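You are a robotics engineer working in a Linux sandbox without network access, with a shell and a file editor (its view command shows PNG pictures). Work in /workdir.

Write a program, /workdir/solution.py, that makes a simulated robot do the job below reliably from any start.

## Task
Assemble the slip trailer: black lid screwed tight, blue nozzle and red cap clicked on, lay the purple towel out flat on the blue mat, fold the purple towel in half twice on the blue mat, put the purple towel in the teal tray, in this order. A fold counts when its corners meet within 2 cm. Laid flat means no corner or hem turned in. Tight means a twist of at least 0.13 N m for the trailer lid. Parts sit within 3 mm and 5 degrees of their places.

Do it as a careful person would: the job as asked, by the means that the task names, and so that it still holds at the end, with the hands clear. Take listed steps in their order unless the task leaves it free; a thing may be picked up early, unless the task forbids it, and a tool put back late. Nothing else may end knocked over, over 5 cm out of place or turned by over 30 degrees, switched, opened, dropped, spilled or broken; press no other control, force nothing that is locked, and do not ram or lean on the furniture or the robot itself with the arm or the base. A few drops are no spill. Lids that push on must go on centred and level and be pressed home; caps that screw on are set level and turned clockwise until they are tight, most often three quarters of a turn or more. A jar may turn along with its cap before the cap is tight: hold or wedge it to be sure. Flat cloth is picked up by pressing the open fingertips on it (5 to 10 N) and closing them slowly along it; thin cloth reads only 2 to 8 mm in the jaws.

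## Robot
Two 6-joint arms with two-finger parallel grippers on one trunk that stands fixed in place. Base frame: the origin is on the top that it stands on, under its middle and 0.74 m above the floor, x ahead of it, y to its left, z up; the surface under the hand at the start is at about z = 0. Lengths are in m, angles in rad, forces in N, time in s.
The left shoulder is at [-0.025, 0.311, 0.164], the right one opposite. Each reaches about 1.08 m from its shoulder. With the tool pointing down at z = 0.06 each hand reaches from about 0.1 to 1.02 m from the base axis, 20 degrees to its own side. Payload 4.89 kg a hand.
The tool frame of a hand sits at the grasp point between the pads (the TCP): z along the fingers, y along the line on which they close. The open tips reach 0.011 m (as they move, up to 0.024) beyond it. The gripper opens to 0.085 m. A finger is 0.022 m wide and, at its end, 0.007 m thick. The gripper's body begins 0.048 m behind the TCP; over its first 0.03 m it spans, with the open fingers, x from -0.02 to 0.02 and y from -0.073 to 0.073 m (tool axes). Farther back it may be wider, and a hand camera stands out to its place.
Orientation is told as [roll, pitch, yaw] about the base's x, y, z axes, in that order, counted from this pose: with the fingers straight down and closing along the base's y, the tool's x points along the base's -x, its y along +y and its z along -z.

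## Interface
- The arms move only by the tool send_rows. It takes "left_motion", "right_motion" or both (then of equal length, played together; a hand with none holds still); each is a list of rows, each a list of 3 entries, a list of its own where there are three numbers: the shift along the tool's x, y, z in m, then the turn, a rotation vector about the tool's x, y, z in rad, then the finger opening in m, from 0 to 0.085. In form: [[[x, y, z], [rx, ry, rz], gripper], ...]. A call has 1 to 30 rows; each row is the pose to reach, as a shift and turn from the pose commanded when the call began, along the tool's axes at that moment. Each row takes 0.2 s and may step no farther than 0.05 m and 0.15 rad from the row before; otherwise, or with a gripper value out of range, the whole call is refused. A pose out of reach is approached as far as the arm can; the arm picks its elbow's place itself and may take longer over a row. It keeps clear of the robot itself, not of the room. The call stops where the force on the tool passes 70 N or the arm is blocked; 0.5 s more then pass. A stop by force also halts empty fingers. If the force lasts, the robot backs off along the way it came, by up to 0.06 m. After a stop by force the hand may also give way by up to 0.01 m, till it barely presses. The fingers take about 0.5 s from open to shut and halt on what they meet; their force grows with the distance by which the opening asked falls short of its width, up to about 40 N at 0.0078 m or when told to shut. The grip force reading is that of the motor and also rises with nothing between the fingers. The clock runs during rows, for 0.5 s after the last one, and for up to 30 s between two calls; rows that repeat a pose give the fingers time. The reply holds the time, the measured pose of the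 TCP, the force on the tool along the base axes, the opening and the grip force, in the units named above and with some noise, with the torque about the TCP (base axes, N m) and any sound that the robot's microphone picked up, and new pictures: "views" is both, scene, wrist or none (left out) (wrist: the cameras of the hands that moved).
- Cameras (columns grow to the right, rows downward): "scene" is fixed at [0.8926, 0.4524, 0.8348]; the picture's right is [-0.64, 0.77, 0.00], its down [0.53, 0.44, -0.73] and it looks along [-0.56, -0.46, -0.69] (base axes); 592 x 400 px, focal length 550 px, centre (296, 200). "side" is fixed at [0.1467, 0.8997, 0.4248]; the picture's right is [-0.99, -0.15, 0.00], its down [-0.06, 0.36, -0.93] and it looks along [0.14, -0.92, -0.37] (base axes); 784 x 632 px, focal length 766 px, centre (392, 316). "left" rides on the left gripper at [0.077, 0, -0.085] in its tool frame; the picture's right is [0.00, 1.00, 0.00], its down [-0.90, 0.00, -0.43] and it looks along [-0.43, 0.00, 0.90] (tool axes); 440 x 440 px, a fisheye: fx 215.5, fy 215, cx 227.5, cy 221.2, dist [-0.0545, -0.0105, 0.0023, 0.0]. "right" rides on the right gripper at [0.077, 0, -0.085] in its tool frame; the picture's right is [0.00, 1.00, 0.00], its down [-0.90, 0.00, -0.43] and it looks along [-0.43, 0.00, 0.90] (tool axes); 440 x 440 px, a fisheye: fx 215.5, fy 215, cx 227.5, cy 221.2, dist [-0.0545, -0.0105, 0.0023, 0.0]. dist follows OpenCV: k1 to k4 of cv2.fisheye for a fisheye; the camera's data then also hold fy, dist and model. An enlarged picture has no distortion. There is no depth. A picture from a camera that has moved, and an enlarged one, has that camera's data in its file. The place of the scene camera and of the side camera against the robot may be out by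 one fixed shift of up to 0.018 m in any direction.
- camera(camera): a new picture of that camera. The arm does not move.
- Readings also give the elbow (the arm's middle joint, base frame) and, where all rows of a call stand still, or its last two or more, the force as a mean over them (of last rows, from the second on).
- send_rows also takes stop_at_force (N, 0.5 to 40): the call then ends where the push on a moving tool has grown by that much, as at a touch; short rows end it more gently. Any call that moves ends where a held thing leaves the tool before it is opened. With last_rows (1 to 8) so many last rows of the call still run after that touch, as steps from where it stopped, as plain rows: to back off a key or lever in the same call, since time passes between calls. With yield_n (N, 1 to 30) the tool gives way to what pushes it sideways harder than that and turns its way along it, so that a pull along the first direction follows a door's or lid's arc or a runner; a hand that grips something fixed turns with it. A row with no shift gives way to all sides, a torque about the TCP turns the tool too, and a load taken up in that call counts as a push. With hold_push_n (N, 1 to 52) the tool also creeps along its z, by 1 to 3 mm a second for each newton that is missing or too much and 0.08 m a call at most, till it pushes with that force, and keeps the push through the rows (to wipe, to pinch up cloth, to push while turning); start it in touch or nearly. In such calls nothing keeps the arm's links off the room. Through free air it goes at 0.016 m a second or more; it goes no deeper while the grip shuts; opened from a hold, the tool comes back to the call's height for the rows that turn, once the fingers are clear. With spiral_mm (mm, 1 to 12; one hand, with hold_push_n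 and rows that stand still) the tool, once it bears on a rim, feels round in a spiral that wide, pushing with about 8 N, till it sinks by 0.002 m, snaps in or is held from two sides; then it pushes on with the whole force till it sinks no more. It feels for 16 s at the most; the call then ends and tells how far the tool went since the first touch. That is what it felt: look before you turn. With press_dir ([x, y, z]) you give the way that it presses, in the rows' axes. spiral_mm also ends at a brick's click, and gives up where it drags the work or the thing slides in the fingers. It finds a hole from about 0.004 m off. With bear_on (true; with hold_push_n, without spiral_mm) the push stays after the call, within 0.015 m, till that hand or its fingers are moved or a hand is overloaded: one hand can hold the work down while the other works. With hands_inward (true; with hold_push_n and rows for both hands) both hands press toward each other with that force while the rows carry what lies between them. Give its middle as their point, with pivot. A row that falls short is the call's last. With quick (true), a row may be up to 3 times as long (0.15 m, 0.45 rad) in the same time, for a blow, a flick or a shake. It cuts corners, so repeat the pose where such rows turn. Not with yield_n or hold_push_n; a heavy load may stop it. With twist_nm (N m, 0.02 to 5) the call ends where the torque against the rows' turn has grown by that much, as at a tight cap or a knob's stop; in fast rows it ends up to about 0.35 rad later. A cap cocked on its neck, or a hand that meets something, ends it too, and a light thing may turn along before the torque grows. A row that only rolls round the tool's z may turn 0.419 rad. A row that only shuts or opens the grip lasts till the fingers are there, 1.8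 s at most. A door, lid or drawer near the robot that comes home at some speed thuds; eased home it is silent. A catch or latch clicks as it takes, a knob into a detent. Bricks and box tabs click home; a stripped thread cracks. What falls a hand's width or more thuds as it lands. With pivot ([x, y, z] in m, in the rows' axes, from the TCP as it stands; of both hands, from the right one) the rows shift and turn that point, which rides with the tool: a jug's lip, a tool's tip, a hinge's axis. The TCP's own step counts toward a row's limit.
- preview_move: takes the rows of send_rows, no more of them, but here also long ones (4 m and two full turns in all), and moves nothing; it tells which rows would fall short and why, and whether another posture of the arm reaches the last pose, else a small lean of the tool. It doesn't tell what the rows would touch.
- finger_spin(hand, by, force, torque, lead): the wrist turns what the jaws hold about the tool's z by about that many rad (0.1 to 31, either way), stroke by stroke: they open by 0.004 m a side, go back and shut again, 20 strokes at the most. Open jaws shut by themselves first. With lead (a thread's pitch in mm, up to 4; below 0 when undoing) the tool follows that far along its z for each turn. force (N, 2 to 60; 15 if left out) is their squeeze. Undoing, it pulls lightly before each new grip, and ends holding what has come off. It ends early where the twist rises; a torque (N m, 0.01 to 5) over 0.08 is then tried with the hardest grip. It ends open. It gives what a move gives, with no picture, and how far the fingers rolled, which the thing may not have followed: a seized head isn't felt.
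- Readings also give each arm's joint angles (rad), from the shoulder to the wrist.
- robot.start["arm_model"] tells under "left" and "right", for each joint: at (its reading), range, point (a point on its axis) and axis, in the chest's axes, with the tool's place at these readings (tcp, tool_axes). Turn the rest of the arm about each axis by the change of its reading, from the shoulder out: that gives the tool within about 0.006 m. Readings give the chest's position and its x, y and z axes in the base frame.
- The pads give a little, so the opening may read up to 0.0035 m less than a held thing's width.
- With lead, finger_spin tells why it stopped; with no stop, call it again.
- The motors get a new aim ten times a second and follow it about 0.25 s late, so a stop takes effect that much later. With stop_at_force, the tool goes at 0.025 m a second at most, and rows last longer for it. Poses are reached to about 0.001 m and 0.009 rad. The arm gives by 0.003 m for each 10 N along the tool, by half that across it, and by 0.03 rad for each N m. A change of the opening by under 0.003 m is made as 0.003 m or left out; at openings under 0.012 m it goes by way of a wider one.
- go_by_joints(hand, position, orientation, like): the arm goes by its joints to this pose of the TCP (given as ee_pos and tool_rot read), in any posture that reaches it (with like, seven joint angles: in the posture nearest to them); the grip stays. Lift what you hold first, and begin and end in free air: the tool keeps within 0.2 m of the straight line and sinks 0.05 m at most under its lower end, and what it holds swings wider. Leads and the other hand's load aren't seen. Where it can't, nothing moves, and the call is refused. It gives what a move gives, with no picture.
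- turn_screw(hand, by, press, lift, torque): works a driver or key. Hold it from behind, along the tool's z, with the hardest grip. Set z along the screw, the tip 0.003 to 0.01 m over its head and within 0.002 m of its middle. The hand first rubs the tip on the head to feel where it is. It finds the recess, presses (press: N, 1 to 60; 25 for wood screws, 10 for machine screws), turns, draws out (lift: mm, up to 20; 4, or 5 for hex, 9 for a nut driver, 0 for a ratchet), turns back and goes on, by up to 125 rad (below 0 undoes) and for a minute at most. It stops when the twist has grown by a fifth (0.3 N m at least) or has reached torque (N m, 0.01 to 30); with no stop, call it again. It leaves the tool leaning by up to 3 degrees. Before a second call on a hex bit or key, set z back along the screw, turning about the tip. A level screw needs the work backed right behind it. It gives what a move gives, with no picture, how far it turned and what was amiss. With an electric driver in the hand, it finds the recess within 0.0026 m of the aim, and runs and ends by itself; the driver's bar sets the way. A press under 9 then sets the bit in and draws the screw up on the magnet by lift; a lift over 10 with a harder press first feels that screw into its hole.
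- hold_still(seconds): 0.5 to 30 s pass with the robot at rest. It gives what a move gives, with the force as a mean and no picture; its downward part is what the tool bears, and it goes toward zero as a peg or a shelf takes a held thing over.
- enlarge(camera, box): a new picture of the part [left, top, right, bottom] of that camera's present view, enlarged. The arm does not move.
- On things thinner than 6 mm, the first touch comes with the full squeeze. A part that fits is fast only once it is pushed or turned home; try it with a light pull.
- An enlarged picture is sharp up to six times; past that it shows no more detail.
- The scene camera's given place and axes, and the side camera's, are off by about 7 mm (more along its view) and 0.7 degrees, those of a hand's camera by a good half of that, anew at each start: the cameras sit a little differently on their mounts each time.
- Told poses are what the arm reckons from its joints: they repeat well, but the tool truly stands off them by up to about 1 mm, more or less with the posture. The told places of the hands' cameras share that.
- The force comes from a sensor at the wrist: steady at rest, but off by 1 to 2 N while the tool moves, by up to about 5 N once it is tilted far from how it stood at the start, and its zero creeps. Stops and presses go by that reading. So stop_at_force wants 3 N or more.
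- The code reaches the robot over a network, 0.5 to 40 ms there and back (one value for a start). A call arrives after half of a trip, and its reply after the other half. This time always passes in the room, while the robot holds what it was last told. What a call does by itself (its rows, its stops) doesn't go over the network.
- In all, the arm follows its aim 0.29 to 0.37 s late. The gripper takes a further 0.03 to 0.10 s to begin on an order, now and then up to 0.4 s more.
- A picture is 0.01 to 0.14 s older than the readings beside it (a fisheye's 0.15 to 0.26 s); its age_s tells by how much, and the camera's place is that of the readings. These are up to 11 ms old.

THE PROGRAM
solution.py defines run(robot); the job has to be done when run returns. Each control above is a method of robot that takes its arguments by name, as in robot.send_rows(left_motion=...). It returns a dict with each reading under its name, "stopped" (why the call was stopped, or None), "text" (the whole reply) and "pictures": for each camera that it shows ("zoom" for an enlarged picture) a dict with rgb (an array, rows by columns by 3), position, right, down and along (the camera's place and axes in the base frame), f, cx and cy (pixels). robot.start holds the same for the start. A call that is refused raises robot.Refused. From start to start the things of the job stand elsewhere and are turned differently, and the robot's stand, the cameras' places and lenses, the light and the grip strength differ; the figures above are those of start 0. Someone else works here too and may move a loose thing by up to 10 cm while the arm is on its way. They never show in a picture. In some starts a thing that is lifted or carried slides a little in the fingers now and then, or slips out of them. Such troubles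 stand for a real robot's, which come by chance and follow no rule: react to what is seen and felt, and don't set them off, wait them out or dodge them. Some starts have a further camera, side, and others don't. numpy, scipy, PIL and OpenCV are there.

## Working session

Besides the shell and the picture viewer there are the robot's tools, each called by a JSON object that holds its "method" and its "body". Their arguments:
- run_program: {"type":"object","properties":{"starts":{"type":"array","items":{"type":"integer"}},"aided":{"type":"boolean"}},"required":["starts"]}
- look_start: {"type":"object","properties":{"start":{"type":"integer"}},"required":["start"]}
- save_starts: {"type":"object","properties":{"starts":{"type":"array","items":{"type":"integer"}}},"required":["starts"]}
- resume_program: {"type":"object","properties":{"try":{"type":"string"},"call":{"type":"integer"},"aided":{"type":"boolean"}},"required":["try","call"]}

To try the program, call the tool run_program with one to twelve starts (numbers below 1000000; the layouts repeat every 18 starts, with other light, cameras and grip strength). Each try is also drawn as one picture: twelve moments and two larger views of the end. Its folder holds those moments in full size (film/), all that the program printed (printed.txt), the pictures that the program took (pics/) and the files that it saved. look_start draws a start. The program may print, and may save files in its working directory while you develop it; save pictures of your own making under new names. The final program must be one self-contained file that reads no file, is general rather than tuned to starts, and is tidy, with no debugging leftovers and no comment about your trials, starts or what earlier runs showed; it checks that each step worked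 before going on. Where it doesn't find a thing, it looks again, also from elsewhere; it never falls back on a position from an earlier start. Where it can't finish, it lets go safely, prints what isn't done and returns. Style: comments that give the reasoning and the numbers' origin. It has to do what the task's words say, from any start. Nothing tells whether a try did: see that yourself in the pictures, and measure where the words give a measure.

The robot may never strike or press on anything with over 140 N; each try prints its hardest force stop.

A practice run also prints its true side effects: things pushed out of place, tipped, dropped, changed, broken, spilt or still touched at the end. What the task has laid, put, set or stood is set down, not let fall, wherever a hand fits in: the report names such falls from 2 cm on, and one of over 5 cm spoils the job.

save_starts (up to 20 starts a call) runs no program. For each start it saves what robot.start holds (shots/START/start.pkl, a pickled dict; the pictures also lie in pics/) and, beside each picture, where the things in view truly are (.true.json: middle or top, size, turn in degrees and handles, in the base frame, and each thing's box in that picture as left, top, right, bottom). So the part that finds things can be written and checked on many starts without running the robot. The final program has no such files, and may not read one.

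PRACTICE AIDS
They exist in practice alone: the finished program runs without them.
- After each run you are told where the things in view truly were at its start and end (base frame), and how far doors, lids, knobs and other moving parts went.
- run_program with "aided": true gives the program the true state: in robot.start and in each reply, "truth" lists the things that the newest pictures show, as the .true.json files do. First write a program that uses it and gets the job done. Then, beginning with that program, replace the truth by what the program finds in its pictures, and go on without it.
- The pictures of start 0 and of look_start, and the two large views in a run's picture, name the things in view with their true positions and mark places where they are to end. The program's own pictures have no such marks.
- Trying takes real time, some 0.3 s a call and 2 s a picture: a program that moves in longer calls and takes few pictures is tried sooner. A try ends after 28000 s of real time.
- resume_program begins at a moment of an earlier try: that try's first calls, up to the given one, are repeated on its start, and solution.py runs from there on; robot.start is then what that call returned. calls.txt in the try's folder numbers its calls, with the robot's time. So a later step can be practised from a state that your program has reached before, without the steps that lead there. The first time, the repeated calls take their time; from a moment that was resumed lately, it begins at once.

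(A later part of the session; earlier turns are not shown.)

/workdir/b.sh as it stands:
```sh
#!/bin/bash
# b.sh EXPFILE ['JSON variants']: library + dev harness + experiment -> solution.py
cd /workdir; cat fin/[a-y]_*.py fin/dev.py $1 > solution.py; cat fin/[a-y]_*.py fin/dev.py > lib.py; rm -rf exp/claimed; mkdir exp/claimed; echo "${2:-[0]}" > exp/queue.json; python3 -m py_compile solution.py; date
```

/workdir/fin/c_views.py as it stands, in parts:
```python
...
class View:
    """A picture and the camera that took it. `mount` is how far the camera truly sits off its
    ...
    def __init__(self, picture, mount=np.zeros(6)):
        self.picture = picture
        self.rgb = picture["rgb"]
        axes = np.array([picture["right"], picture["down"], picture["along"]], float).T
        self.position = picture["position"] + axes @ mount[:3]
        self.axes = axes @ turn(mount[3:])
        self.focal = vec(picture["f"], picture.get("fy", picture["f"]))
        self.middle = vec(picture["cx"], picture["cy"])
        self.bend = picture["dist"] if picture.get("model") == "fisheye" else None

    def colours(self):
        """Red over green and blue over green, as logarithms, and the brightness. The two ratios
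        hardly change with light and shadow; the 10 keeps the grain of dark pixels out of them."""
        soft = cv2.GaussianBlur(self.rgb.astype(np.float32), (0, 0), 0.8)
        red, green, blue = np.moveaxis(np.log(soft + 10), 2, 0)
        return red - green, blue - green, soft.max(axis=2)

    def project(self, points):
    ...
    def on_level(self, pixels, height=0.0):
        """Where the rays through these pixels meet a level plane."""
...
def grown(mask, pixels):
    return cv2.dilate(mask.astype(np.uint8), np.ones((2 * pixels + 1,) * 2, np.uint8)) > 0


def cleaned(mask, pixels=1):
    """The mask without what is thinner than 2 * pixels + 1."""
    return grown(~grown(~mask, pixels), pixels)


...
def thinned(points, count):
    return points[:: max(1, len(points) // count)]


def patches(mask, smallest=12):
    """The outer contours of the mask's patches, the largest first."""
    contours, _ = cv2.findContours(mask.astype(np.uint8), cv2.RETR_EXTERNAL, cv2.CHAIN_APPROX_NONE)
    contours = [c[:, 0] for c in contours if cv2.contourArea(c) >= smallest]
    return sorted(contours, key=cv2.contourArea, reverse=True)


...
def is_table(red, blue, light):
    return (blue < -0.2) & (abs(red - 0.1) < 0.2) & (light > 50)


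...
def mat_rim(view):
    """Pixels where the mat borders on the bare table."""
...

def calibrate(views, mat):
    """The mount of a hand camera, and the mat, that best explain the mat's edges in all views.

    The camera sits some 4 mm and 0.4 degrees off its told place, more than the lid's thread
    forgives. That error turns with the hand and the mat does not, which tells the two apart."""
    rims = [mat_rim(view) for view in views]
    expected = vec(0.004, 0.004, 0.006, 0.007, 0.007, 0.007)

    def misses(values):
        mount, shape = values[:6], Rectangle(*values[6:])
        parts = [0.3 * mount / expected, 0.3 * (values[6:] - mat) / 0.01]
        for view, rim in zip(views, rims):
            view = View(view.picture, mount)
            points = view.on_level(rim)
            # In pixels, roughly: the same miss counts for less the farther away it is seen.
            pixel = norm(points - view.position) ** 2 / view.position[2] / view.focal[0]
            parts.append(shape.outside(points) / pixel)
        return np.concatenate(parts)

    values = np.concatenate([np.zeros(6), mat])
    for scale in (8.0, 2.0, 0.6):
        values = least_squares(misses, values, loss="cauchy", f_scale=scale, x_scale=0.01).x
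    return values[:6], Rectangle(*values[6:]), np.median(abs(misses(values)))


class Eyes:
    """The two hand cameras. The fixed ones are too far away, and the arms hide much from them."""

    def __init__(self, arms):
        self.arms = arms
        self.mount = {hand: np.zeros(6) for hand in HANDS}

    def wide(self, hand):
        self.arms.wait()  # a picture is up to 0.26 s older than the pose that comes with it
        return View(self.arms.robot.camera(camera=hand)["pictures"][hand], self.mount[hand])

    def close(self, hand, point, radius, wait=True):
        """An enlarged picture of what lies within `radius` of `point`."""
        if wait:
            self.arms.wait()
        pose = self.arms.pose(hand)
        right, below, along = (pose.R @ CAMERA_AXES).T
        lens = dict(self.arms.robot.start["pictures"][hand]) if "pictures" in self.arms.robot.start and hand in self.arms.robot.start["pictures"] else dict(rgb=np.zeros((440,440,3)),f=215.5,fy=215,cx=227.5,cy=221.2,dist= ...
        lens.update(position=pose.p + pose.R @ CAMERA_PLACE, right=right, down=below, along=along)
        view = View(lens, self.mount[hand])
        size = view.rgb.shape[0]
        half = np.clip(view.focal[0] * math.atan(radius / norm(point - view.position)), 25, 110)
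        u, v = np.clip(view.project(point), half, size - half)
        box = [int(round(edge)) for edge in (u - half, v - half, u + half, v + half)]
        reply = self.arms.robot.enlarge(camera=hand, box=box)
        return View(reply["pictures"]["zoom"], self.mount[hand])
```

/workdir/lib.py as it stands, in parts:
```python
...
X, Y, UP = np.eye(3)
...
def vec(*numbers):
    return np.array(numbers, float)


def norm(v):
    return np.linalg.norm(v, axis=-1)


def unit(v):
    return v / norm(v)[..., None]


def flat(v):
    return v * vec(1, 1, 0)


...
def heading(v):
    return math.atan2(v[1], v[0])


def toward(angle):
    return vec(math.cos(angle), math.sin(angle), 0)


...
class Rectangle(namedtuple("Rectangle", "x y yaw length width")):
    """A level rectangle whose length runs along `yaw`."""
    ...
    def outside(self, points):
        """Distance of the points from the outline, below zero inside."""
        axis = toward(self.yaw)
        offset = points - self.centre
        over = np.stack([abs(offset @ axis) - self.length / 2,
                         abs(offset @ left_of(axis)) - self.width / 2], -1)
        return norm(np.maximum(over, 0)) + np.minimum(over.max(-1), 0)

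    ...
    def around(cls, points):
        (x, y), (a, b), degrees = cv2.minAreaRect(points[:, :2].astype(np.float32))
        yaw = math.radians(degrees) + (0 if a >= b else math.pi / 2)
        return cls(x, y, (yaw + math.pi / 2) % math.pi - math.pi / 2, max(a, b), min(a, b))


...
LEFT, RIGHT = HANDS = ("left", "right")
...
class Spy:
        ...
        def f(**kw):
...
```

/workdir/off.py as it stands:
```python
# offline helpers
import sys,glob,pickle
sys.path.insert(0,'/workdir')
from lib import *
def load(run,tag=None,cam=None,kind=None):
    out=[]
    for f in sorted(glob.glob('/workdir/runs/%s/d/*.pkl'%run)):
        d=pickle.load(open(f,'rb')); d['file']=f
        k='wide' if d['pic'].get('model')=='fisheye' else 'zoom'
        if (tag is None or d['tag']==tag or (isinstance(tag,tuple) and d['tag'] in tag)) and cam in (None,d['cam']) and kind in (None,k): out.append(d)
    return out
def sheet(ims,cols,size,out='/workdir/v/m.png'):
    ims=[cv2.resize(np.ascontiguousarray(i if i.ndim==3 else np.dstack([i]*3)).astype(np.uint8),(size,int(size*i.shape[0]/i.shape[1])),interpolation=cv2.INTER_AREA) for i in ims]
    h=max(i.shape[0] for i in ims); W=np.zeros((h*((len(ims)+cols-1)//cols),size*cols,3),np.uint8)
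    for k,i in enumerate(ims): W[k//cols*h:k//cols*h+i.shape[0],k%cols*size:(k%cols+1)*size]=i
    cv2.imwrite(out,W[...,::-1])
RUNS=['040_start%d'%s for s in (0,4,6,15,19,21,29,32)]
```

```bash
cd /workdir; python3 - <<'E'
from off import *
def soft(r,s): return np.sign(r)*s*np.sqrt(np.log1p((r/s)**2))
for r in RUNS:
  for h in HANDS:
    D=load(r,('cal','survey'),h); M=D[0]['truth']['blue mat']['top']; mat=vec(M[0],M[1],0.0,0.48,0.55)
    views=[View(d['pic']) for d in D]; rims=[mat_rim(v) for v in views]
    def misses(x,s):
        parts=[0.3*x[:6]/vec(0.004,0.004,0.006,0.007,0.007,0.007),[x[8]*1e3]]; shape=Rectangle(*x[6:11])
        for v,rim in zip(views,rims):
            v=View(v.picture,x[:6]); fish=v.bend is not None
            P=v.on_level(rim+(x[11:13] if fish else x[13:15])); pix=norm(P-v.position)**2/v.position[2]/v.focal[0]
            parts.append(soft(shape.outside(P)/pix+x[15+fish],s))
        return np.concatenate(parts)
    x=np.concatenate([np.zeros(6),mat,np.zeros(6)])
    for s in(8,2,.6): x=least_squares(misses,x,args=(s,),x_scale='jac').x
    print(r[4:],h[0],np.round(1e3*x[:6],1),np.round(1e3*(x[6:11]-mat),1),np.round(x[11:],2),'%.2f'%np.median(abs(misses(x,1))))
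E
```

```text
start0 l [-1.8  0.7 -2.9 -2.  -0.1  1.1] [-1.7 -0.8  0.  -1.4 -2.1] [0.3  0.13 0.21 0.2  0.14 0.35] 0.07
start0 r [  1.   -2.9  -8.1  -5.2  -2.7 -10.1] [-0.7  2.1  2.6 -1.1  0.6] [ 0.59  0.39  0.4  -0.02  0.03  0.12] 0.09
start4 l [-2.6  1.8  1.3 -6.  -3.6  1.1] [ 2.  -1.   0.  -1.5 -1.6] [0.28 0.24 0.2  0.28 0.08 0.29] 0.06
start4 r [ 0.6 -1.4 -1.4 -6.6 -1.4 -3.4] [ 0.3 -1.1 -0.5 -1.8 -1.3] [0.84 0.54 0.75 0.34 0.03 0.09] 0.11
start6 l [-1.6  4.1 -1.8 -3.2 -3.9 -5.2] [-0.7  0.  -0.  -0.8 -0.9] [0.25 0.11 0.18 0.17 0.17 0.43] 0.08
start6 r [ 2.3 -0.8 -5.2  1.9 -5.3 -2.8] [-0.5  1.7  0.3  0.2  2.1] [0.89 0.54 0.86 0.3  0.36 0.29] 0.11
start15 l [ 1.1  0.1 -0.5  6.8 -1.8 -2.2] [-1.2  0.2  0.   0.5  0.4] [0.28 0.08 0.21 0.09 0.2  0.45] 0.06
start15 r [ 2.1 -1.   5.4 -6.  -0.6 -6. ] [ 0.7  1.6 -0.7  0.1  1.4] [0.65 0.42 0.46 0.   0.32 0.28] 0.09
start19 l [ 0.4  0.3  5.7 -2.2  2.3 -5.2] [ 0.6 -0.5 -0.  -0.4 -1. ] [0.16 0.11 0.07 0.16 0.12 0.3 ] 0.06
start19 r [ 2.2 -4.9 -1.  -6.5 -5.8  2.5] [-0.9 -0.4 -0.2  0.2  0.4] [0.81 0.51 0.76 0.24 0.22 0.13] 0.09
start21 l [-3.   0.   2.3  3.1  2.  -0.6] [ 0.8  0.4 -0.  -2.2 -2.2] [ 0.33  0.26  0.24  0.23 -0.01  0.09] 0.07
start21 r [ 3.5 -1.5 -4.5 -4.3  7.4  0.1] [ 1.6  1.3 -0.3 -1.   1.9] [0.67 0.41 0.5  0.01 0.09 0.1 ] 0.10
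start29 l [-1.   0.8 13.2 -5.6  5.   7.7] [-0.2  1.   0.  -1.7 -2.2] [0.27 0.07 0.2  0.15 0.14 0.35] 0.06
start29 r [-1.6 -2.8 -2.6  4.6 -2.3 -6.6] [ 0.7 -0.5  0.1 -0.8  1.4] [0.85 0.5  0.87 0.21 0.25 0.2 ] 0.10
start32 l [ 1.5  2.6  2.2 -6.5  0.5 -0.8] [-0.7 -1.1  0.  -0.2 -0.8] [0.16 0.04 0.09 0.12 0.18 0.41] 0.06
start32 r [-0.8  1.4  5.1 -3.7  4.5  3.1] [-0.3  1.9 -0.1 -0.1  1.6] [0.79 0.41 0.74 0.06 0.33 0.29] 0.09
```

```bash
cd /workdir; python3 - <<'E'
s=open('fin/c_views.py').read()
s=s.replace('''        self.middle = vec(picture["cx"], picture["cy"])
''','''        self.middle = vec(picture["cx"], picture["cy"]) - 0.5  # told from the first pixel's edge
''')
a=s.index('def calibrate'); b=s.index('class Eyes')
s=s[:a]+'''def forgiving(misses, scale):
    """Misses for a least-squares fit in which those far above `scale` count for little."""
    return np.sign(misses) * scale * np.sqrt(np.log1p((misses / scale) ** 2))


def calibrate(views, mat):
    """The mount of a hand camera, and the mat, that best explain the mat's edges in all views.

    The camera sits some 4 mm and 0.4 degrees off its told place, more than the lid's thread
    forgives. That error turns with the hand and the mat does not, which tells the two apart."""
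    rims = [mat_rim(view) for view in views]
    start = np.concatenate([np.zeros(6), mat, [0]])
    # How far off each may be: the mount, the mat, and the pixels by which blur moves an edge.
    spread = vec(0.004, 0.004, 0.006, 0.007, 0.007, 0.007, 0.02, 0.02, 0.05, 0.02, 0.02, 0.5)

    def misses(values):
        parts = []
        for view, rim in zip(views, rims):
            view = View(view.picture, values[:6])
            points = view.on_level(rim)
            pixel = norm(points - view.position) ** 2 / view.position[2] / view.focal[0]
            parts.append(Rectangle(*values[6:11]).outside(points) / pixel + values[11])
        return np.concatenate(parts)

    values = start
    for scale in (8.0, 2.0, 0.6):
        values = least_squares(lambda v: np.append(forgiving(misses(v), scale), (v - start) / spread),
                               values, x_scale=spread).x
    return values[:6], Rectangle(*values[6:11]), np.median(abs(misses(values)))


'''+s[b:]
open('fin/c_views.py','w').write(s)
E
cat > fin/d_shapes.py <<'E'
# ---------------------------------------------------------------------------------------------
# Seeing the parts of the trailer
# ---------------------------------------------------------------------------------------------

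def is_nozzle(red, blue, light):
    return (blue > 0.41) & (red < -0.3)


def is_cap(red, blue, light):
    return red > 0.65


def is_black(red, blue, light):
    return light < 0.4 * np.percentile(light, 70)


def is_white(red, blue, light):
    table = is_table(red, blue, light)
    table_blue = np.median(blue[table]) if table.any() else -0.35
    return ((blue > 0.62 * table_blue) & (blue < 0.08) & (abs(red) < 0.12)
            & (light > 0.6 * np.percentile(light, 70)))


class Shape:
    """A round part. `profile` holds (height over its open end, radius) in mm, measured in
    enlarged pictures. `droop` is how far its axis points down when it lies on its side."""

    def __init__(self, name, colour, profile, droop=0.0):
        self.name, self.colour, self.droop = name, colour, droop
        self.heights, self.radii = np.array(profile).T / 1000
        self.length, self.radius = self.heights.max(), self.radii.max()

    def standing(self, x, y, floor=0.0):
        return Part(self, vec(x, y, floor), UP)

    def resting(self, x, y, axis, floor=0.0):
        """With its middle over (x, y) and its lowest point on the floor."""
        lowest = (self.heights * axis[2] - self.radii * norm(flat(axis))).min()
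        return Part(self, vec(x, y, floor - lowest) - flat(axis) * self.length / 2, axis)

    def lying(self, x, y, yaw, floor=0.0):
        axis = math.cos(self.droop) * toward(yaw) - math.sin(self.droop) * UP
        return self.resting(x, y, axis, floor)


BOTTLE = Shape("bottle", is_white, [(0, 25), (2, 26), (58, 26), (72, 14), (84, 14)])
MOUTH = Shape("bottle's mouth", is_black, [(77, 11.5), (78, 11.5)])
LID = Shape("lid", is_black, [(0, 17.3), (15, 17.3), (16, 16.5), (16, 5), (23.5, 5), (25, 4)])
NOZZLE = Shape("nozzle", is_nozzle, [(0, 9), (13, 9), (18.5, 3.5), (30, 3.5), (34, 1.5)], 0.28)
CAP = Shape("cap", is_cap, [(0, 7.5), (18, 7.5), (19.4, 6.9), (20, 5.5)])

RING = np.linspace(0, 2 * math.pi, 48, endpoint=False)
COMPASS = np.array([toward(angle)[:2] for angle in np.radians(np.arange(0, 360, 1.5))]).T


class Part(namedtuple("Part", "shape base axis")):
    """A shape in a place: the middle of its open end, and its axis from there."""

    @property
    def centre(self):
        return self.base + self.axis * self.shape.length / 2

    @property
    def upright(self):
        return self.axis[2] > 0.95

    def rings(self):
        first = unit(np.cross(self.axis, X if abs(self.axis[0]) < 0.7 else Y))
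        spokes = np.outer(np.cos(RING), first) + np.outer(np.sin(RING), np.cross(self.axis, first))
        return (self.base + self.shape.heights[:, None, None] * self.axis
                + self.shape.radii[:, None, None] * spokes)

    def outside(self, view, pixels):
        """How far the pixels lie outside the part's outline in this view, in metres at the part.

        The outline is the union of the convex hulls of neighbouring rings, and the distance from
        a convex hull is the largest lead over it in any direction."""
        extent = (view.project(self.rings()) @ COMPASS).max(axis=1)
        hulls = np.maximum(extent[:-1], extent[1:])
        lead = ((pixels @ COMPASS)[:, None, :] - hulls).max(axis=2).min(axis=1)
        return lead * ((self.centre - view.position) @ view.axes[:, 2]) / view.focal[0]


def fit_outline(view, outline, make, guess, steps):
    """The part `make(*values)` whose outline fits these pixels best, and the mean miss."""
    outline = thinned(outline, 90).astype(float)

    def misses(values):
        # The last value widens the outline: a colour limit never falls just on the edge.
        return make(*values[:-1]).outside(view, outline) - values[-1]

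    values, steps = vec(*guess, 0), vec(*steps, 0.001)
    for scale in (0.003, 0.0004):
        values = least_squares(lambda v: 1000 * np.append(forgiving(misses(v), scale), 3 * v[-1]),
                               values, x_scale=steps, diff_step=None, max_nfev=25).x
    return make(*values[:-1]), np.minimum(abs(misses(values)), 0.003).mean() + abs(values[-1]) / 3


def outlines(view, shape, height):
    """The patches of the shape's colour and about its size, as (pixels, middle at `height`)."""
    mask = cleaned(shape.colour(*view.colours()), 2 if shape is BOTTLE else 0)
    found = []
    for pixels in patches(mask):
        points = view.on_level(pixels, height)
        box = Rectangle.around(points)
        if 1.3 * shape.radius < box.width and box.length < 1.3 * math.hypot(shape.length, 2 * shape.radius):
            found.append((pixels, box))
    return found


def fit_part(view, shape, pixels, box, floor=0.0):
    """How the part that shows in these pixels stands or lies, and the mean miss."""
    place = (box.x, box.y)
    fits = [fit_outline(view, pixels, lambda x, y: shape.standing(x, y, floor), place, (0.001,) * 2)]
    if shape in (NOZZLE, CAP):
        fits += [fit_outline(view, pixels, lambda x, y, yaw: shape.lying(x, y, yaw, floor),
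                             (*place, box.yaw + k * math.pi / 2), (0.001, 0.001, 0.05))
                 for k in range(4)]
    return sorted(fits, key=lambda fit: fit[1])


E
./b.sh exp/f1.py; cat > /tmp/t2.py <<'E'
from off import *
SH={'slip trailer bottle':MOUTH,'trailer lid':LID,'trailer nozzle':NOZZLE,'nozzle cap':CAP}
ims=[]; CAL={}
for r in RUNS:
    D=load(r,('cal',),RIGHT); M=D[0]['truth']['blue mat']['top']; mat=Rectangle(M[0]+0.003,M[1]-0.003,0.01,0.485,0.545)
    m,sh,res=calibrate([View(d['pic']) for d in D],mat); CAL[r]=m
    print(r,np.round(1e3*m,1),np.round(1e3*(np.array(sh)-[M[0],M[1],0,0.48,0.55]),1),'%.2f'%res)
    for n,shape in SH.items():
        out=[]
        for d in load(r,n):
            v=View(d['pic'],m); c=vec(*d['truth'][n]['centre']); o=outlines(v,shape,0.078 if shape is MOUTH else c[2])
            if not o: out.append('none'); continue
            t=time.time(); F=fit_part(v,shape,*o[0]); p,e=F[0]; other=[f[1] for f in F if f[0].axis@p.axis<0.9]
            out.append('%5.1f %5.1f y%4.0f e%.2f/%.2f'%(*(1e3*(p.centre-c)[:2]),math.degrees(heading(p.axis)),1e3*e,1e3*(other or [0])[0]))
            if r in RUNS[:3]:
                im=v.rgb.copy()
                for q in v.project(p.rings()).reshape(-1,2): cv2.circle(im,tuple(np.round(q).astype(int).tolist()),1,(0,255,0),-1)
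                im[o[0][0][:,1],o[0][0][:,0]]=(255,255,255); ims.append(im[110:330,110:330])
        print('   ',n[-6:],' | '.join(out))
pickle.dump(CAL,open('v/cal.pkl','wb')); sheet(ims,9,200); print(time.time()-t)
E
PYTHONPATH=. python3 /tmp/t2.py
```

```text
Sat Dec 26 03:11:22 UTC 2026Traceback (most recent call last):
  File "/tmp/t2.py", line 1, in <module>
    from off import *
  File "/workdir/off.py", line 4, in <module>
    from lib import *
  File "/workdir/lib.py", line 5, in <module>
    import cv2
ModuleNotFoundError: No module named 'cv2'
```

View /workdir/v/m.png

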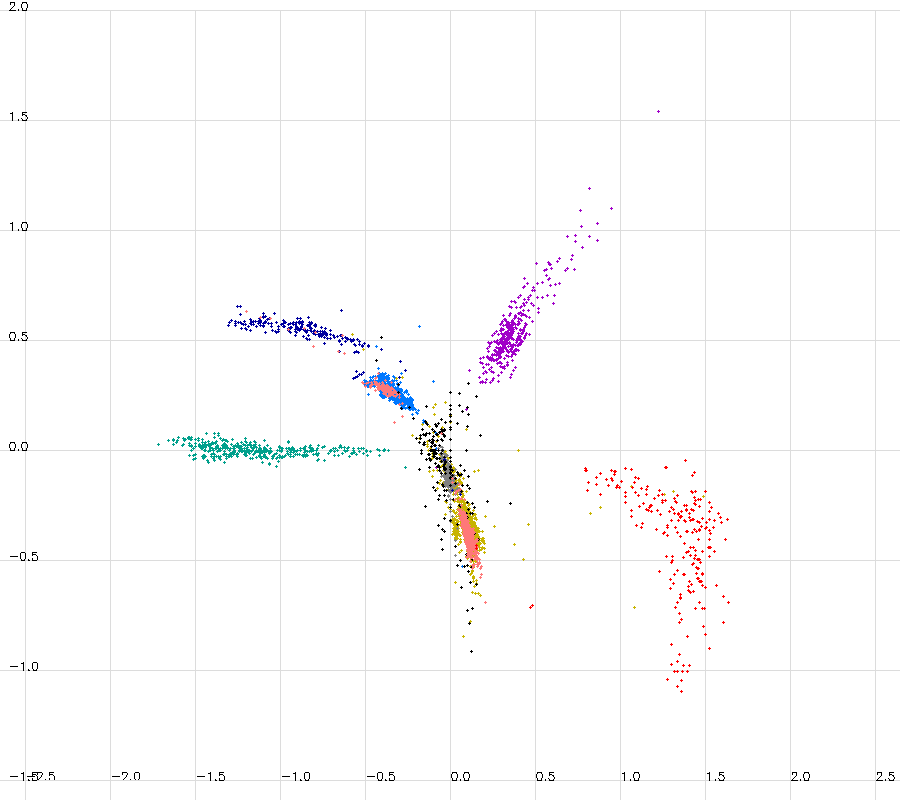

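```bash
cd /workdir; python3 - < /tmp/t2.py
```

```text
040_start0 [  0.9  -3.1  -7.8  -4.6  -1.9 -11.6] [-1.   1.5  4.2 -1.2  0.4] 0.10
    bottle  -1.2   1.8 y   0 e0.33/0.00 |   0.8  -0.6 y   0 e1.58/0.00 |  -1.7   3.7 y   0 e1.46/0.00
    er lid  -0.2   1.4 y   0 e0.09/0.00 |   0.2   1.4 y   0 e0.28/0.00 |  -0.5   1.7 y   0 e0.49/0.00
    nozzle  -0.4   1.9 y -75 e0.36/1.48 |  -0.4   2.0 y -75 e0.35/1.55 |  -0.2   1.7 y -74 e0.34/1.67
    le cap  -0.4   1.8 y  60 e0.48/0.50 |  -0.5   1.9 y  61 e0.41/0.46 |  -0.9   1.8 y  61 e0.44/0.44
040_start4 [ 0.2 -1.5 -1.3 -6.7  0.9 -3.5] [ 0.4 -1.4  0.2 -2.4 -1.5] 0.14
    bottle  -0.6  -0.6 y   0 e0.33/0.00 |   0.7  -2.6 y   0 e1.37/0.00 |   0.3  -3.1 y   0 e1.35/0.00
    er lid  -0.1   0.1 y   0 e0.10/0.00
    nozzle  -0.0  -0.8 y -84 e0.70/1.51 |   0.1  -0.1 y -82 e0.64/1.55 |  -0.1  -1.1 y -81 e0.52/1.79
    le cap  -0.6  -0.6 y  66 e0.48/0.50 |  -0.5  -0.9 y  65 e0.40/0.43 |  -0.9  -0.7 y  65 e0.40/0.41
040_start6 [ 1.8 -0.9 -5.5  1.2 -2.6 -1.8] [-0.2  1.9  0.  -0.4  2.2] 0.14
    bottle  -0.6   1.2 y   0 e0.30/0.00 |   0.2  -0.8 y   0 e1.39/0.00 |  -0.2  -0.5 y   0 e1.53/0.00
    er lid  -0.2   0.7 y   0 e0.09/0.00 |  -0.2   0.8 y   0 e0.25/0.00 |  -0.3   1.0 y   0 e0.47/0.00
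    nozzle  -0.6   0.7 y 154 e1.09/1.63 |  -0.3   0.7 y 154 e0.49/1.73 |   0.0   0.8 y 156 e0.65/1.52
    le cap  -0.6   0.9 y   6 e0.52/0.53 |  -0.1   1.0 y   6 e0.49/0.50 |  -0.2   1.0 y   6 e0.52/0.55
040_start15 [ 1.9 -1.   5.4 -5.5  0.3 -5.8] [ 0.8  1.4 -0.8 -0.3  0.9] 0.13
    bottle   0.8   0.5 y   0 e0.35/0.00 |  -3.0   0.9 y   0 e1.77/0.00 |  -0.6   0.6 y   0 e1.30/0.00
    er lid   0.5   1.1 y   0 e0.09/0.00 |   0.6   0.9 y   0 e0.22/0.00 |   0.5   1.1 y   0 e0.37/0.00
    nozzle  -0.1   0.4 y-173 e1.25/1.74 |  -0.1   0.3 y-175 e0.56/1.73 |   0.1   0.5 y-171 e0.77/1.63
    le cap   0.4   1.0 y 116 e0.51/0.53 |   0.4   1.2 y 119 e0.38/0.42 |   0.7   0.6 y -62 e0.44/0.47
040_start19 [ 1.9 -5.  -0.8 -6.4 -4.   2.8] [-0.8 -0.8 -0.  -0.3 -0.5] 0.13
    bottle  -1.2  -0.3 y   0 e0.31/0.00 |   0.4  -2.1 y   0 e1.06/0.00 |  -1.7   1.1 y   0 e1.59/0.00
    er lid  -1.2  -1.0 y   0 e0.10/0.00 |  -1.0  -1.2 y   0 e0.12/0.00 |  -1.7  -0.8 y   0 e0.48/0.00
    nozzle  -0.4  -2.8 y -87 e1.09/1.91 |  -0.9  -1.0 y -85 e0.71/1.57 |  -1.0  -1.2 y -85 e0.82/1.95
    le cap  -0.6  -0.4 y  94 e0.45/0.47 |  -0.4  -1.7 y -86 e0.35/0.38 |  -0.7  -0.5 y -85 e0.40/0.42
040_start21 [ 3.3 -1.6 -4.4 -3.5  8.5 -0.7] [ 1.4  0.7  0.6 -1.2  1.4] 0.10
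    bottle   0.5   0.7 y   0 e0.30/0.00 |   2.3  -1.9 y   0 e1.57/0.00 |   1.7  -1.9 y   0 e1.35/0.00
    er lid   0.8   0.9 y   0 e0.09/0.00 |   1.3   0.5 y   0 e0.17/0.00 |   0.7   1.1 y   0 e0.46/0.00
    nozzle   2.9   2.6 y  52 e1.00/1.73 |   2.3   1.8 y  52 e0.69/1.91 |   2.7   2.3 y  51 e1.01/1.75
    le cap   1.0   0.6 y -13 e0.48/0.48 |   0.5   0.7 y 167 e0.41/0.42 |   0.7   0.6 y -13 e0.39/0.44
040_start29 [-1.8 -2.9 -2.6  4.7 -0.3 -6.6] [ 0.7 -0.8  0.6 -1.2  0.8] 0.11
    bottle   0.6  -1.1 y   0 e0.34/0.00 |   2.9  -3.1 y   0 e1.60/0.00 |  -0.4   0.2 y   0 e1.15/0.00
    er lid   0.4  -1.4 y   0 e0.08/0.00 |   0.3  -1.3 y   0 e0.20/0.00 |   0.4  -0.7 y   0 e0.44/0.00
    nozzle   0.0  -1.5 y -99 e0.80/1.50
    le cap   0.8  -0.6 y 175 e0.43/0.46 |   0.7  -0.9 y 176 e0.35/0.40 |   1.0  -0.9 y  -6 e0.41/0.42
040_start32 [-1.1  1.2  5.3 -3.3  6.5  2.7] [-0.1  1.4  0.6 -0.9  0.9] 0.12
    bottle  -0.1   1.0 y   0 e0.34/0.00 |   0.7  -1.3 y   0 e1.25/0.00 |   1.1  -1.4 y   0 e1.34/0.00
    er lid  -0.1   1.4 y   0 e0.15/0.00
    nozzle  -0.5   1.7 y -65 e0.53/1.54
    le cap 
0.325092077255249
```

View /workdir/v/m.png

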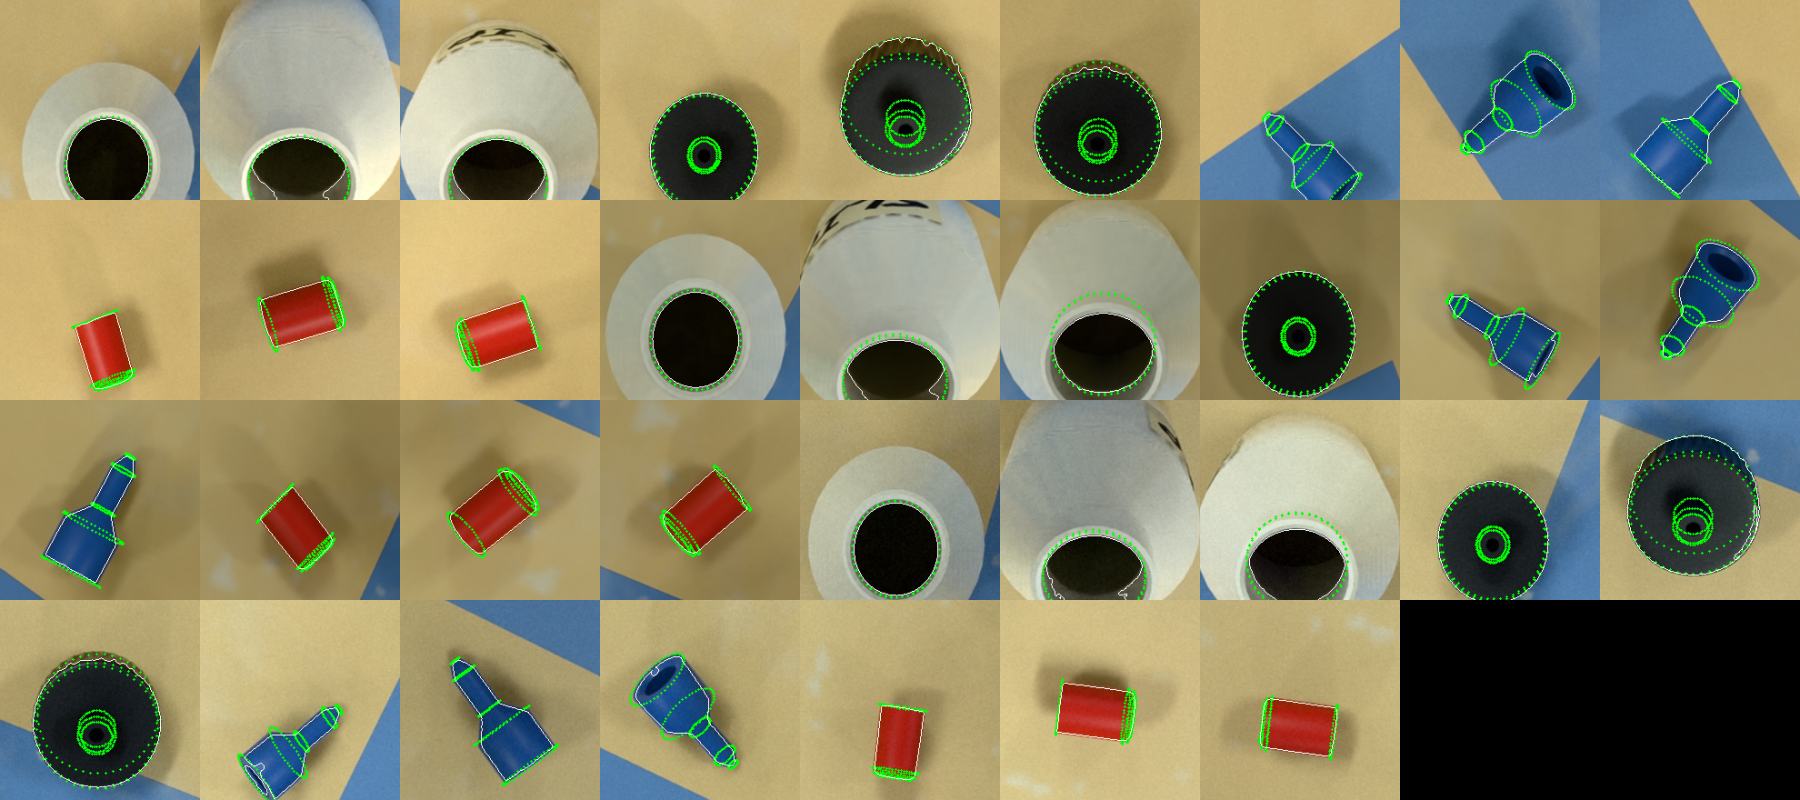

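```bash
cd /workdir; python3 - <<'E'
from off import *
CAL=pickle.load(open('v/cal.pkl','rb'))
def data(n,shape):
    out=[]
    for r in RUNS:
        for d in load(r,n):
            v=View(d['pic'],CAL[r]); c=vec(*d['truth'][n]['centre']); o=outlines(v,shape,c[2])
            if not o: continue
            p=fit_part(v,shape,*o[0])[0][0]; y=heading(p.axis)
            if shape is CAP and math.cos(y-math.radians(d['truth'][n]['yaw']))<0: y+=math.pi
            out.append((v,thinned(o[0][0],70).astype(float),vec(p.centre[0],p.centre[1],y)))
    return out
for n,shape,mk,x0 in (('trailer nozzle',NOZZLE,lambda q:Shape('n',None,[(0,q[0]),(q[1],q[2]),(q[3],q[4]),(q[5],q[6]),(q[7],q[8])],q[9]/100),[8.5,12,8.5,18,3.3,30,3.3,34,1.5,28]),
                   ('nozzle cap',CAP,lambda q:Shape('c',None,[(0,q[0]),(q[1]-q[2],q[3]),(q[1]-0.3*q[2],q[3]-0.3*q[2]),(q[1],q[3]-q[2])]),[6.8,20,2,6.8])):
    D=data(n,shape); q=vec(*x0); P=[d[2] for d in D]
    for it in range(3):
        S=mk(q); P=[least_squares(lambda p:1e3*forgiving(S.lying(*p).outside(v,px)+0.0001,0.0003),p0,x_scale=[.001,.001,.05],max_nfev=15).x for (v,px,_),p0 in zip(D,P)]
        s=least_squares(lambda q:1e3*np.concatenate([forgiving(mk(q).lying(*p).outside(v,px)+0.0001,0.0003) for (v,px,_),p in zip(D,P)]),q,max_nfev=8); q=s.x
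        print(n,q,np.abs(s.fun).mean())
E
```

```text
trailer nozzle [ 8.4032 11.921   8.0468 17.6147  3.0097 29.731   3.0215 33.6025  0.842  25.6523] 0.2634562971066858
trailer nozzle [ 8.1059 12.1421  7.6348 17.5787  2.9583 29.8388  2.959  33.6252  0.7901 24.3178] 0.20912833289137694
trailer nozzle [ 8.0362 12.1205  7.5822 17.5959  2.9602 29.8341  2.9405 33.611   0.8168 24.1642] 0.18823803670886755
nozzle cap [ 6.7619 19.7915  1.8811  6.7578] 0.08149172383028756
nozzle cap [ 6.7533 19.7578  1.7879  6.7477] 0.07930987243671962
nozzle cap [ 6.7505 19.746   1.7443  6.7444] 0.07897183294059712
```

```bash
cd /workdir; python3 - <<'E'
s=open('fin/d_shapes.py').read()
s=s.replace('''    return (blue > 0.41) & (red < -0.3)
''','''    """Only a deep blue tells it from the mat; its outline lies halfway to what is next to it."""
    beside = cv2.erode(blue, np.ones((9, 9), np.uint8))
    return grown((blue > 0.42) & (red < -0.4), 3) & (blue > (0.55 + beside) / 2) & (red < 0)
''')
s=s.replace("[(0, 7.5), (18, 7.5), (19.4, 6.9), (20, 5.5)]","[(0, 6.85), (18.1, 6.85), (19.4, 6.3), (19.9, 5.1)]")
s=s.replace("[(77, 11.5), (78, 11.5)]","[(77, 10.7), (78, 10.7)]")
open('fin/d_shapes.py','w').write(s)
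E
./b.sh exp/f1.py; python3 - <<'E'
from off import *
CAL=pickle.load(open('v/cal.pkl','rb'))
D=[]; n='trailer nozzle'
for r in RUNS:
    for d in load(r,n):
        v=View(d['pic'],CAL[r]); c=vec(*d['truth'][n]['centre']); o=outlines(v,NOZZLE,c[2])
        p=fit_part(v,NOZZLE,*o[0])[0][0]; D.append((v,thinned(o[0][0],70).astype(float),vec(p.centre[0],p.centre[1],heading(p.axis))))
mk=lambda q:Shape('n',None,[(0,q[0]),(q[1],q[2]),(q[3],q[4]),(q[5],q[6]),(q[7],q[8])],q[9]/100); q=vec(8.5,12,8.5,18,3.3,30,3.3,34,1.5,28); P=[d[2] for d in D]
for it in range(3):
    S=mk(q); P=[least_squares(lambda p:1e3*forgiving(S.lying(*p).outside(v,px)+0.0001,0.0003),p0,x_scale=[.001,.001,.05],max_nfev=15).x for (v,px,_),p0 in zip(D,P)]
    s=least_squares(lambda q:1e3*np.concatenate([forgiving(mk(q).lying(*p).outside(v,px)+0.0001,0.0003) for (v,px,_),p in zip(D,P)]),q,max_nfev=8); q=s.x
    print(n,q,np.abs(s.fun).mean())
E
```

```text
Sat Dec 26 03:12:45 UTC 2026
trailer nozzle [ 8.3159 12.0875  8.1716 18.0681  3.3246 30.0374  3.3077 33.9199  1.3555 27.6093] 0.15293361040608497
trailer nozzle [ 8.3236 12.0862  8.1583 18.0696  3.3256 30.1069  3.3033 33.8905  1.315  27.436 ] 0.14678757018314909
trailer nozzle [ 8.3267 12.0912  8.1571 18.0607  3.3393 30.1293  3.2923 33.884   1.3189 27.3712] 0.14665702888600066
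```

```bash
cd /workdir; python3 - <<'E'
s=open('fin/d_shapes.py').read()
s=s.replace("[(0, 9), (13, 9), (18.5, 3.5), (30, 3.5), (34, 1.5)], 0.28)","[(0, 8.3), (12, 8.2), (18, 3.3), (30, 3.3), (34, 1.3)], 0.275)")
open('fin/d_shapes.py','w').write(s)
E
./b.sh exp/f1.py; python3 - < /tmp/t2.py | grep -E "nozzle|cap"; python3 - <<'E'
from off import *
CAL=pickle.load(open('v/cal.pkl','rb')); ims=[]
SH={'slip trailer bottle':BOTTLE,'trailer lid':LID,'trailer nozzle':NOZZLE,'nozzle cap':CAP}
col={BOTTLE:(255,0,255),LID:(255,255,255),NOZZLE:(255,255,0),CAP:(0,255,0)}
for r in RUNS:
    D=load(r,'cal',RIGHT,'wide')[-3:]+load(r,'survey'); line=[]
    for k,d in enumerate(D):
        v=View(d['pic'],CAL[r]); im=v.rgb.copy(); M=d['truth']['blue mat']['top']
        for n,shape in SH.items():
            c=vec(*d['truth'][n]['centre'])
            for px,box in outlines(v,shape,c[2]):
                if not(0<box.x<M[0]+.33 and -.72<box.y<M[1]+.3): continue
                e=norm(flat(box.centre-c)); cv2.polylines(im,[px],True,col[shape],2)
                line.append(n.split()[-1][0]+('%d'%(1e3*e) if e<0.02 else '!'))
        line.append('|')
        if k in(1,4): ims.append(im)
    print(r,' '.join(line))
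sheet(ims,6,300)
E
```

```text
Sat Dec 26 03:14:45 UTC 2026
    nozzle  -0.3   1.6 y -75 e0.15/1.80 |  -0.0   1.6 y -75 e0.16/1.76 |  -0.3   1.6 y -75 e0.13/1.56
    le cap  -0.4   1.9 y  59 e0.17/0.20 |  -0.3   1.7 y  59 e0.15/0.16 |  -1.0   1.9 y  59 e0.12/0.17
    nozzle  -0.3  -0.8 y -82 e0.13/1.72 |   0.3  -0.4 y -82 e0.15/1.54 |  -0.0  -1.0 y -82 e0.10/1.55
    le cap  -0.6  -0.6 y  65 e0.12/0.17 |  -0.7  -1.7 y-115 e0.15/0.15 |  -0.9  -0.6 y  64 e0.15/0.19
    nozzle  -0.4   0.7 y 155 e0.14/1.70 |  -0.3   0.5 y 154 e0.11/1.65 |  -0.1   0.8 y 155 e0.14/1.70
    le cap  -0.5   1.0 y   6 e0.17/0.20 |  -0.0   0.8 y   6 e0.13/0.16 |  -0.2   1.2 y   6 e0.15/0.18
    nozzle  -0.7   0.4 y-173 e1.34/1.84 |   0.0   0.4 y-173 e0.12/1.76 |  -0.1   0.5 y-172 e1.42/1.67
    le cap   0.4   0.9 y 119 e0.16/0.19 |   0.6   1.0 y 119 e0.18/0.18 |   0.4   1.2 y 119 e0.21/0.23
    nozzle  -0.7  -1.4 y -86 e0.16/1.69 |  -0.7  -1.3 y -85 e0.14/1.53 |  -1.0  -1.1 y -86 e0.92/1.86
    le cap  -0.6  -0.3 y  94 e0.11/0.16 |  -0.2  -1.8 y -86 e0.23/0.25 |  -0.9   0.1 y  94 e0.18/0.21
    nozzle   1.8   1.3 y  51 e0.59/1.67 |   2.2   1.3 y  52 e0.37/1.76 |   1.3   1.0 y  51 e0.92/1.80
    le cap   1.1   0.5 y -13 e0.12/0.17 |   1.4   0.3 y -13 e0.12/0.17 |   0.1   0.8 y 167 e0.14/0.14
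    nozzle  -0.0  -1.6 y -98 e0.14/1.70
    le cap   0.8  -0.7 y 175 e0.11/0.14 |   1.5  -1.1 y  -4 e0.14/0.15 |   0.5  -0.8 y 175 e0.12/0.17
    nozzle  -0.4   1.2 y -64 e0.16/1.78
    le cap 
040_start0 b0 b! l2 n2 c0 | b6 b! l2 n1 c1 | b3 l1 n1 n! c0 | b2 l! l1 n1 c0 | b4 l2 n1 c1 | b3 l1 n0 c0 |
040_start4 b4 l6 n4 c1 c! | b1 l2 n4 c! c1 | b1 l4 n4 n! c1 | b1 n0 c0 | b2 l1 n1 c0 | b1 n0 c1 |
040_start6 b1 b! l1 n4 c1 | b8 l5 n5 c2 | b5 l1 n4 n! | b2 l1 n2 c1 | l6 n1 c2 | b2 l1 n1 c1 |
040_start15 l5 n7 c0 | b8 l2 n9 c0 | b8 l6 n6 c1 | l11 n6 c1 | b9 l1 n9 c1 | n1 c1 |
040_start19 b1 l4 n3 c1 | b5 l0 n3 c0 c! | b3 l3 n5 c0 | b3 l6 n0 c1 | b4 l1 n1 c0 | b1 l11 l! n1 c0 |
040_start21 b1 l3 n4 c1 | b3 l0 n3 c1 c! | b2 l2 n! n4 c1 | b1 l2 n0 c1 | b2 l1 n1 c1 | b2 l1 l! n1 c0 |
040_start29 b8 b! l3 n3 c3 | b1 l3 n2 c2 c! c! | b8 l1 n3 c1 | b6 l2 c0 | b2 l2 l! n1 c1 | b5 l1 n0 c1 |
040_start32 b4 l4 n14 | b3 l1 n10 c1 c! | b3 l3 n13 | b2 l12 | b3 l2 n4 c0 c! | b1 l2 |
```

View /workdir/v/m.png

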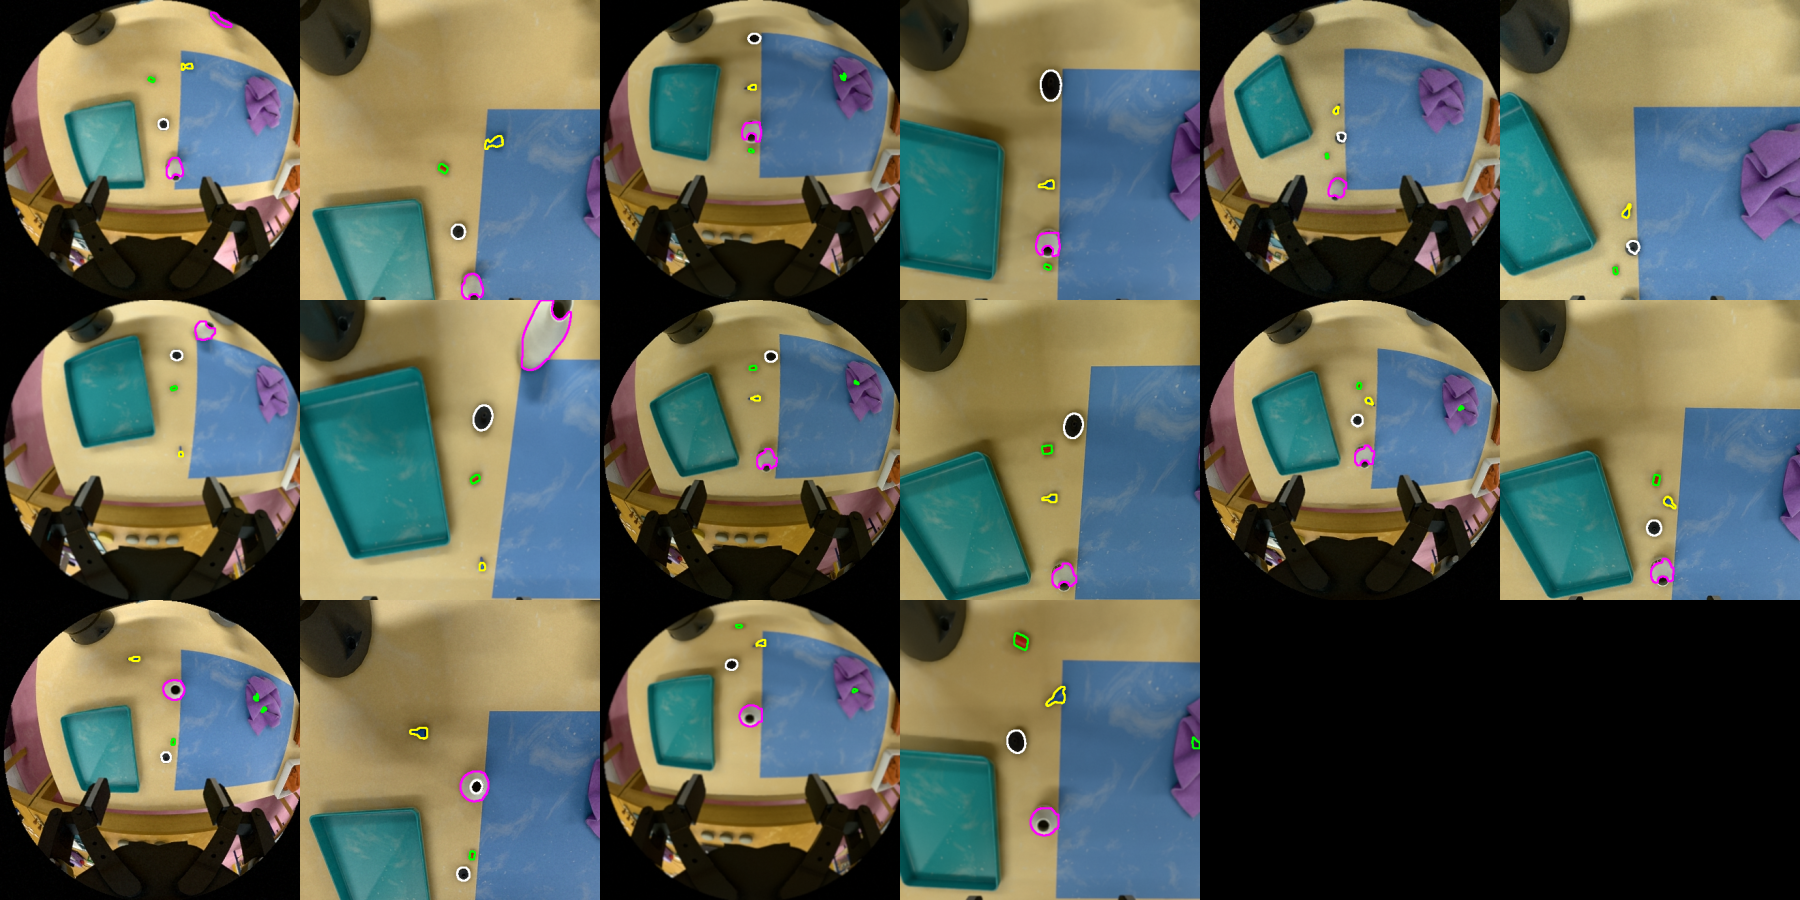

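```bash
cd /workdir; python3 - <<'E'
from off import *
ims=[];ims2=[]
for r in ('040_start15','040_start21','040_start0'):
    for d in load(r,'trailer nozzle'):
        v=View(d['pic']); a,b,l=v.colours(); s=np.s_[110:350,100:340]
        ims.append(v.rgb[s]); ims2.append(cv2.applyColorMap(np.clip((b[s]-0.0)/0.7*255,0,255).astype(np.uint8),cv2.COLORMAP_JET)[...,::-1])
sheet(ims+ims2,9,200)
E
```

```text
(no output)
```

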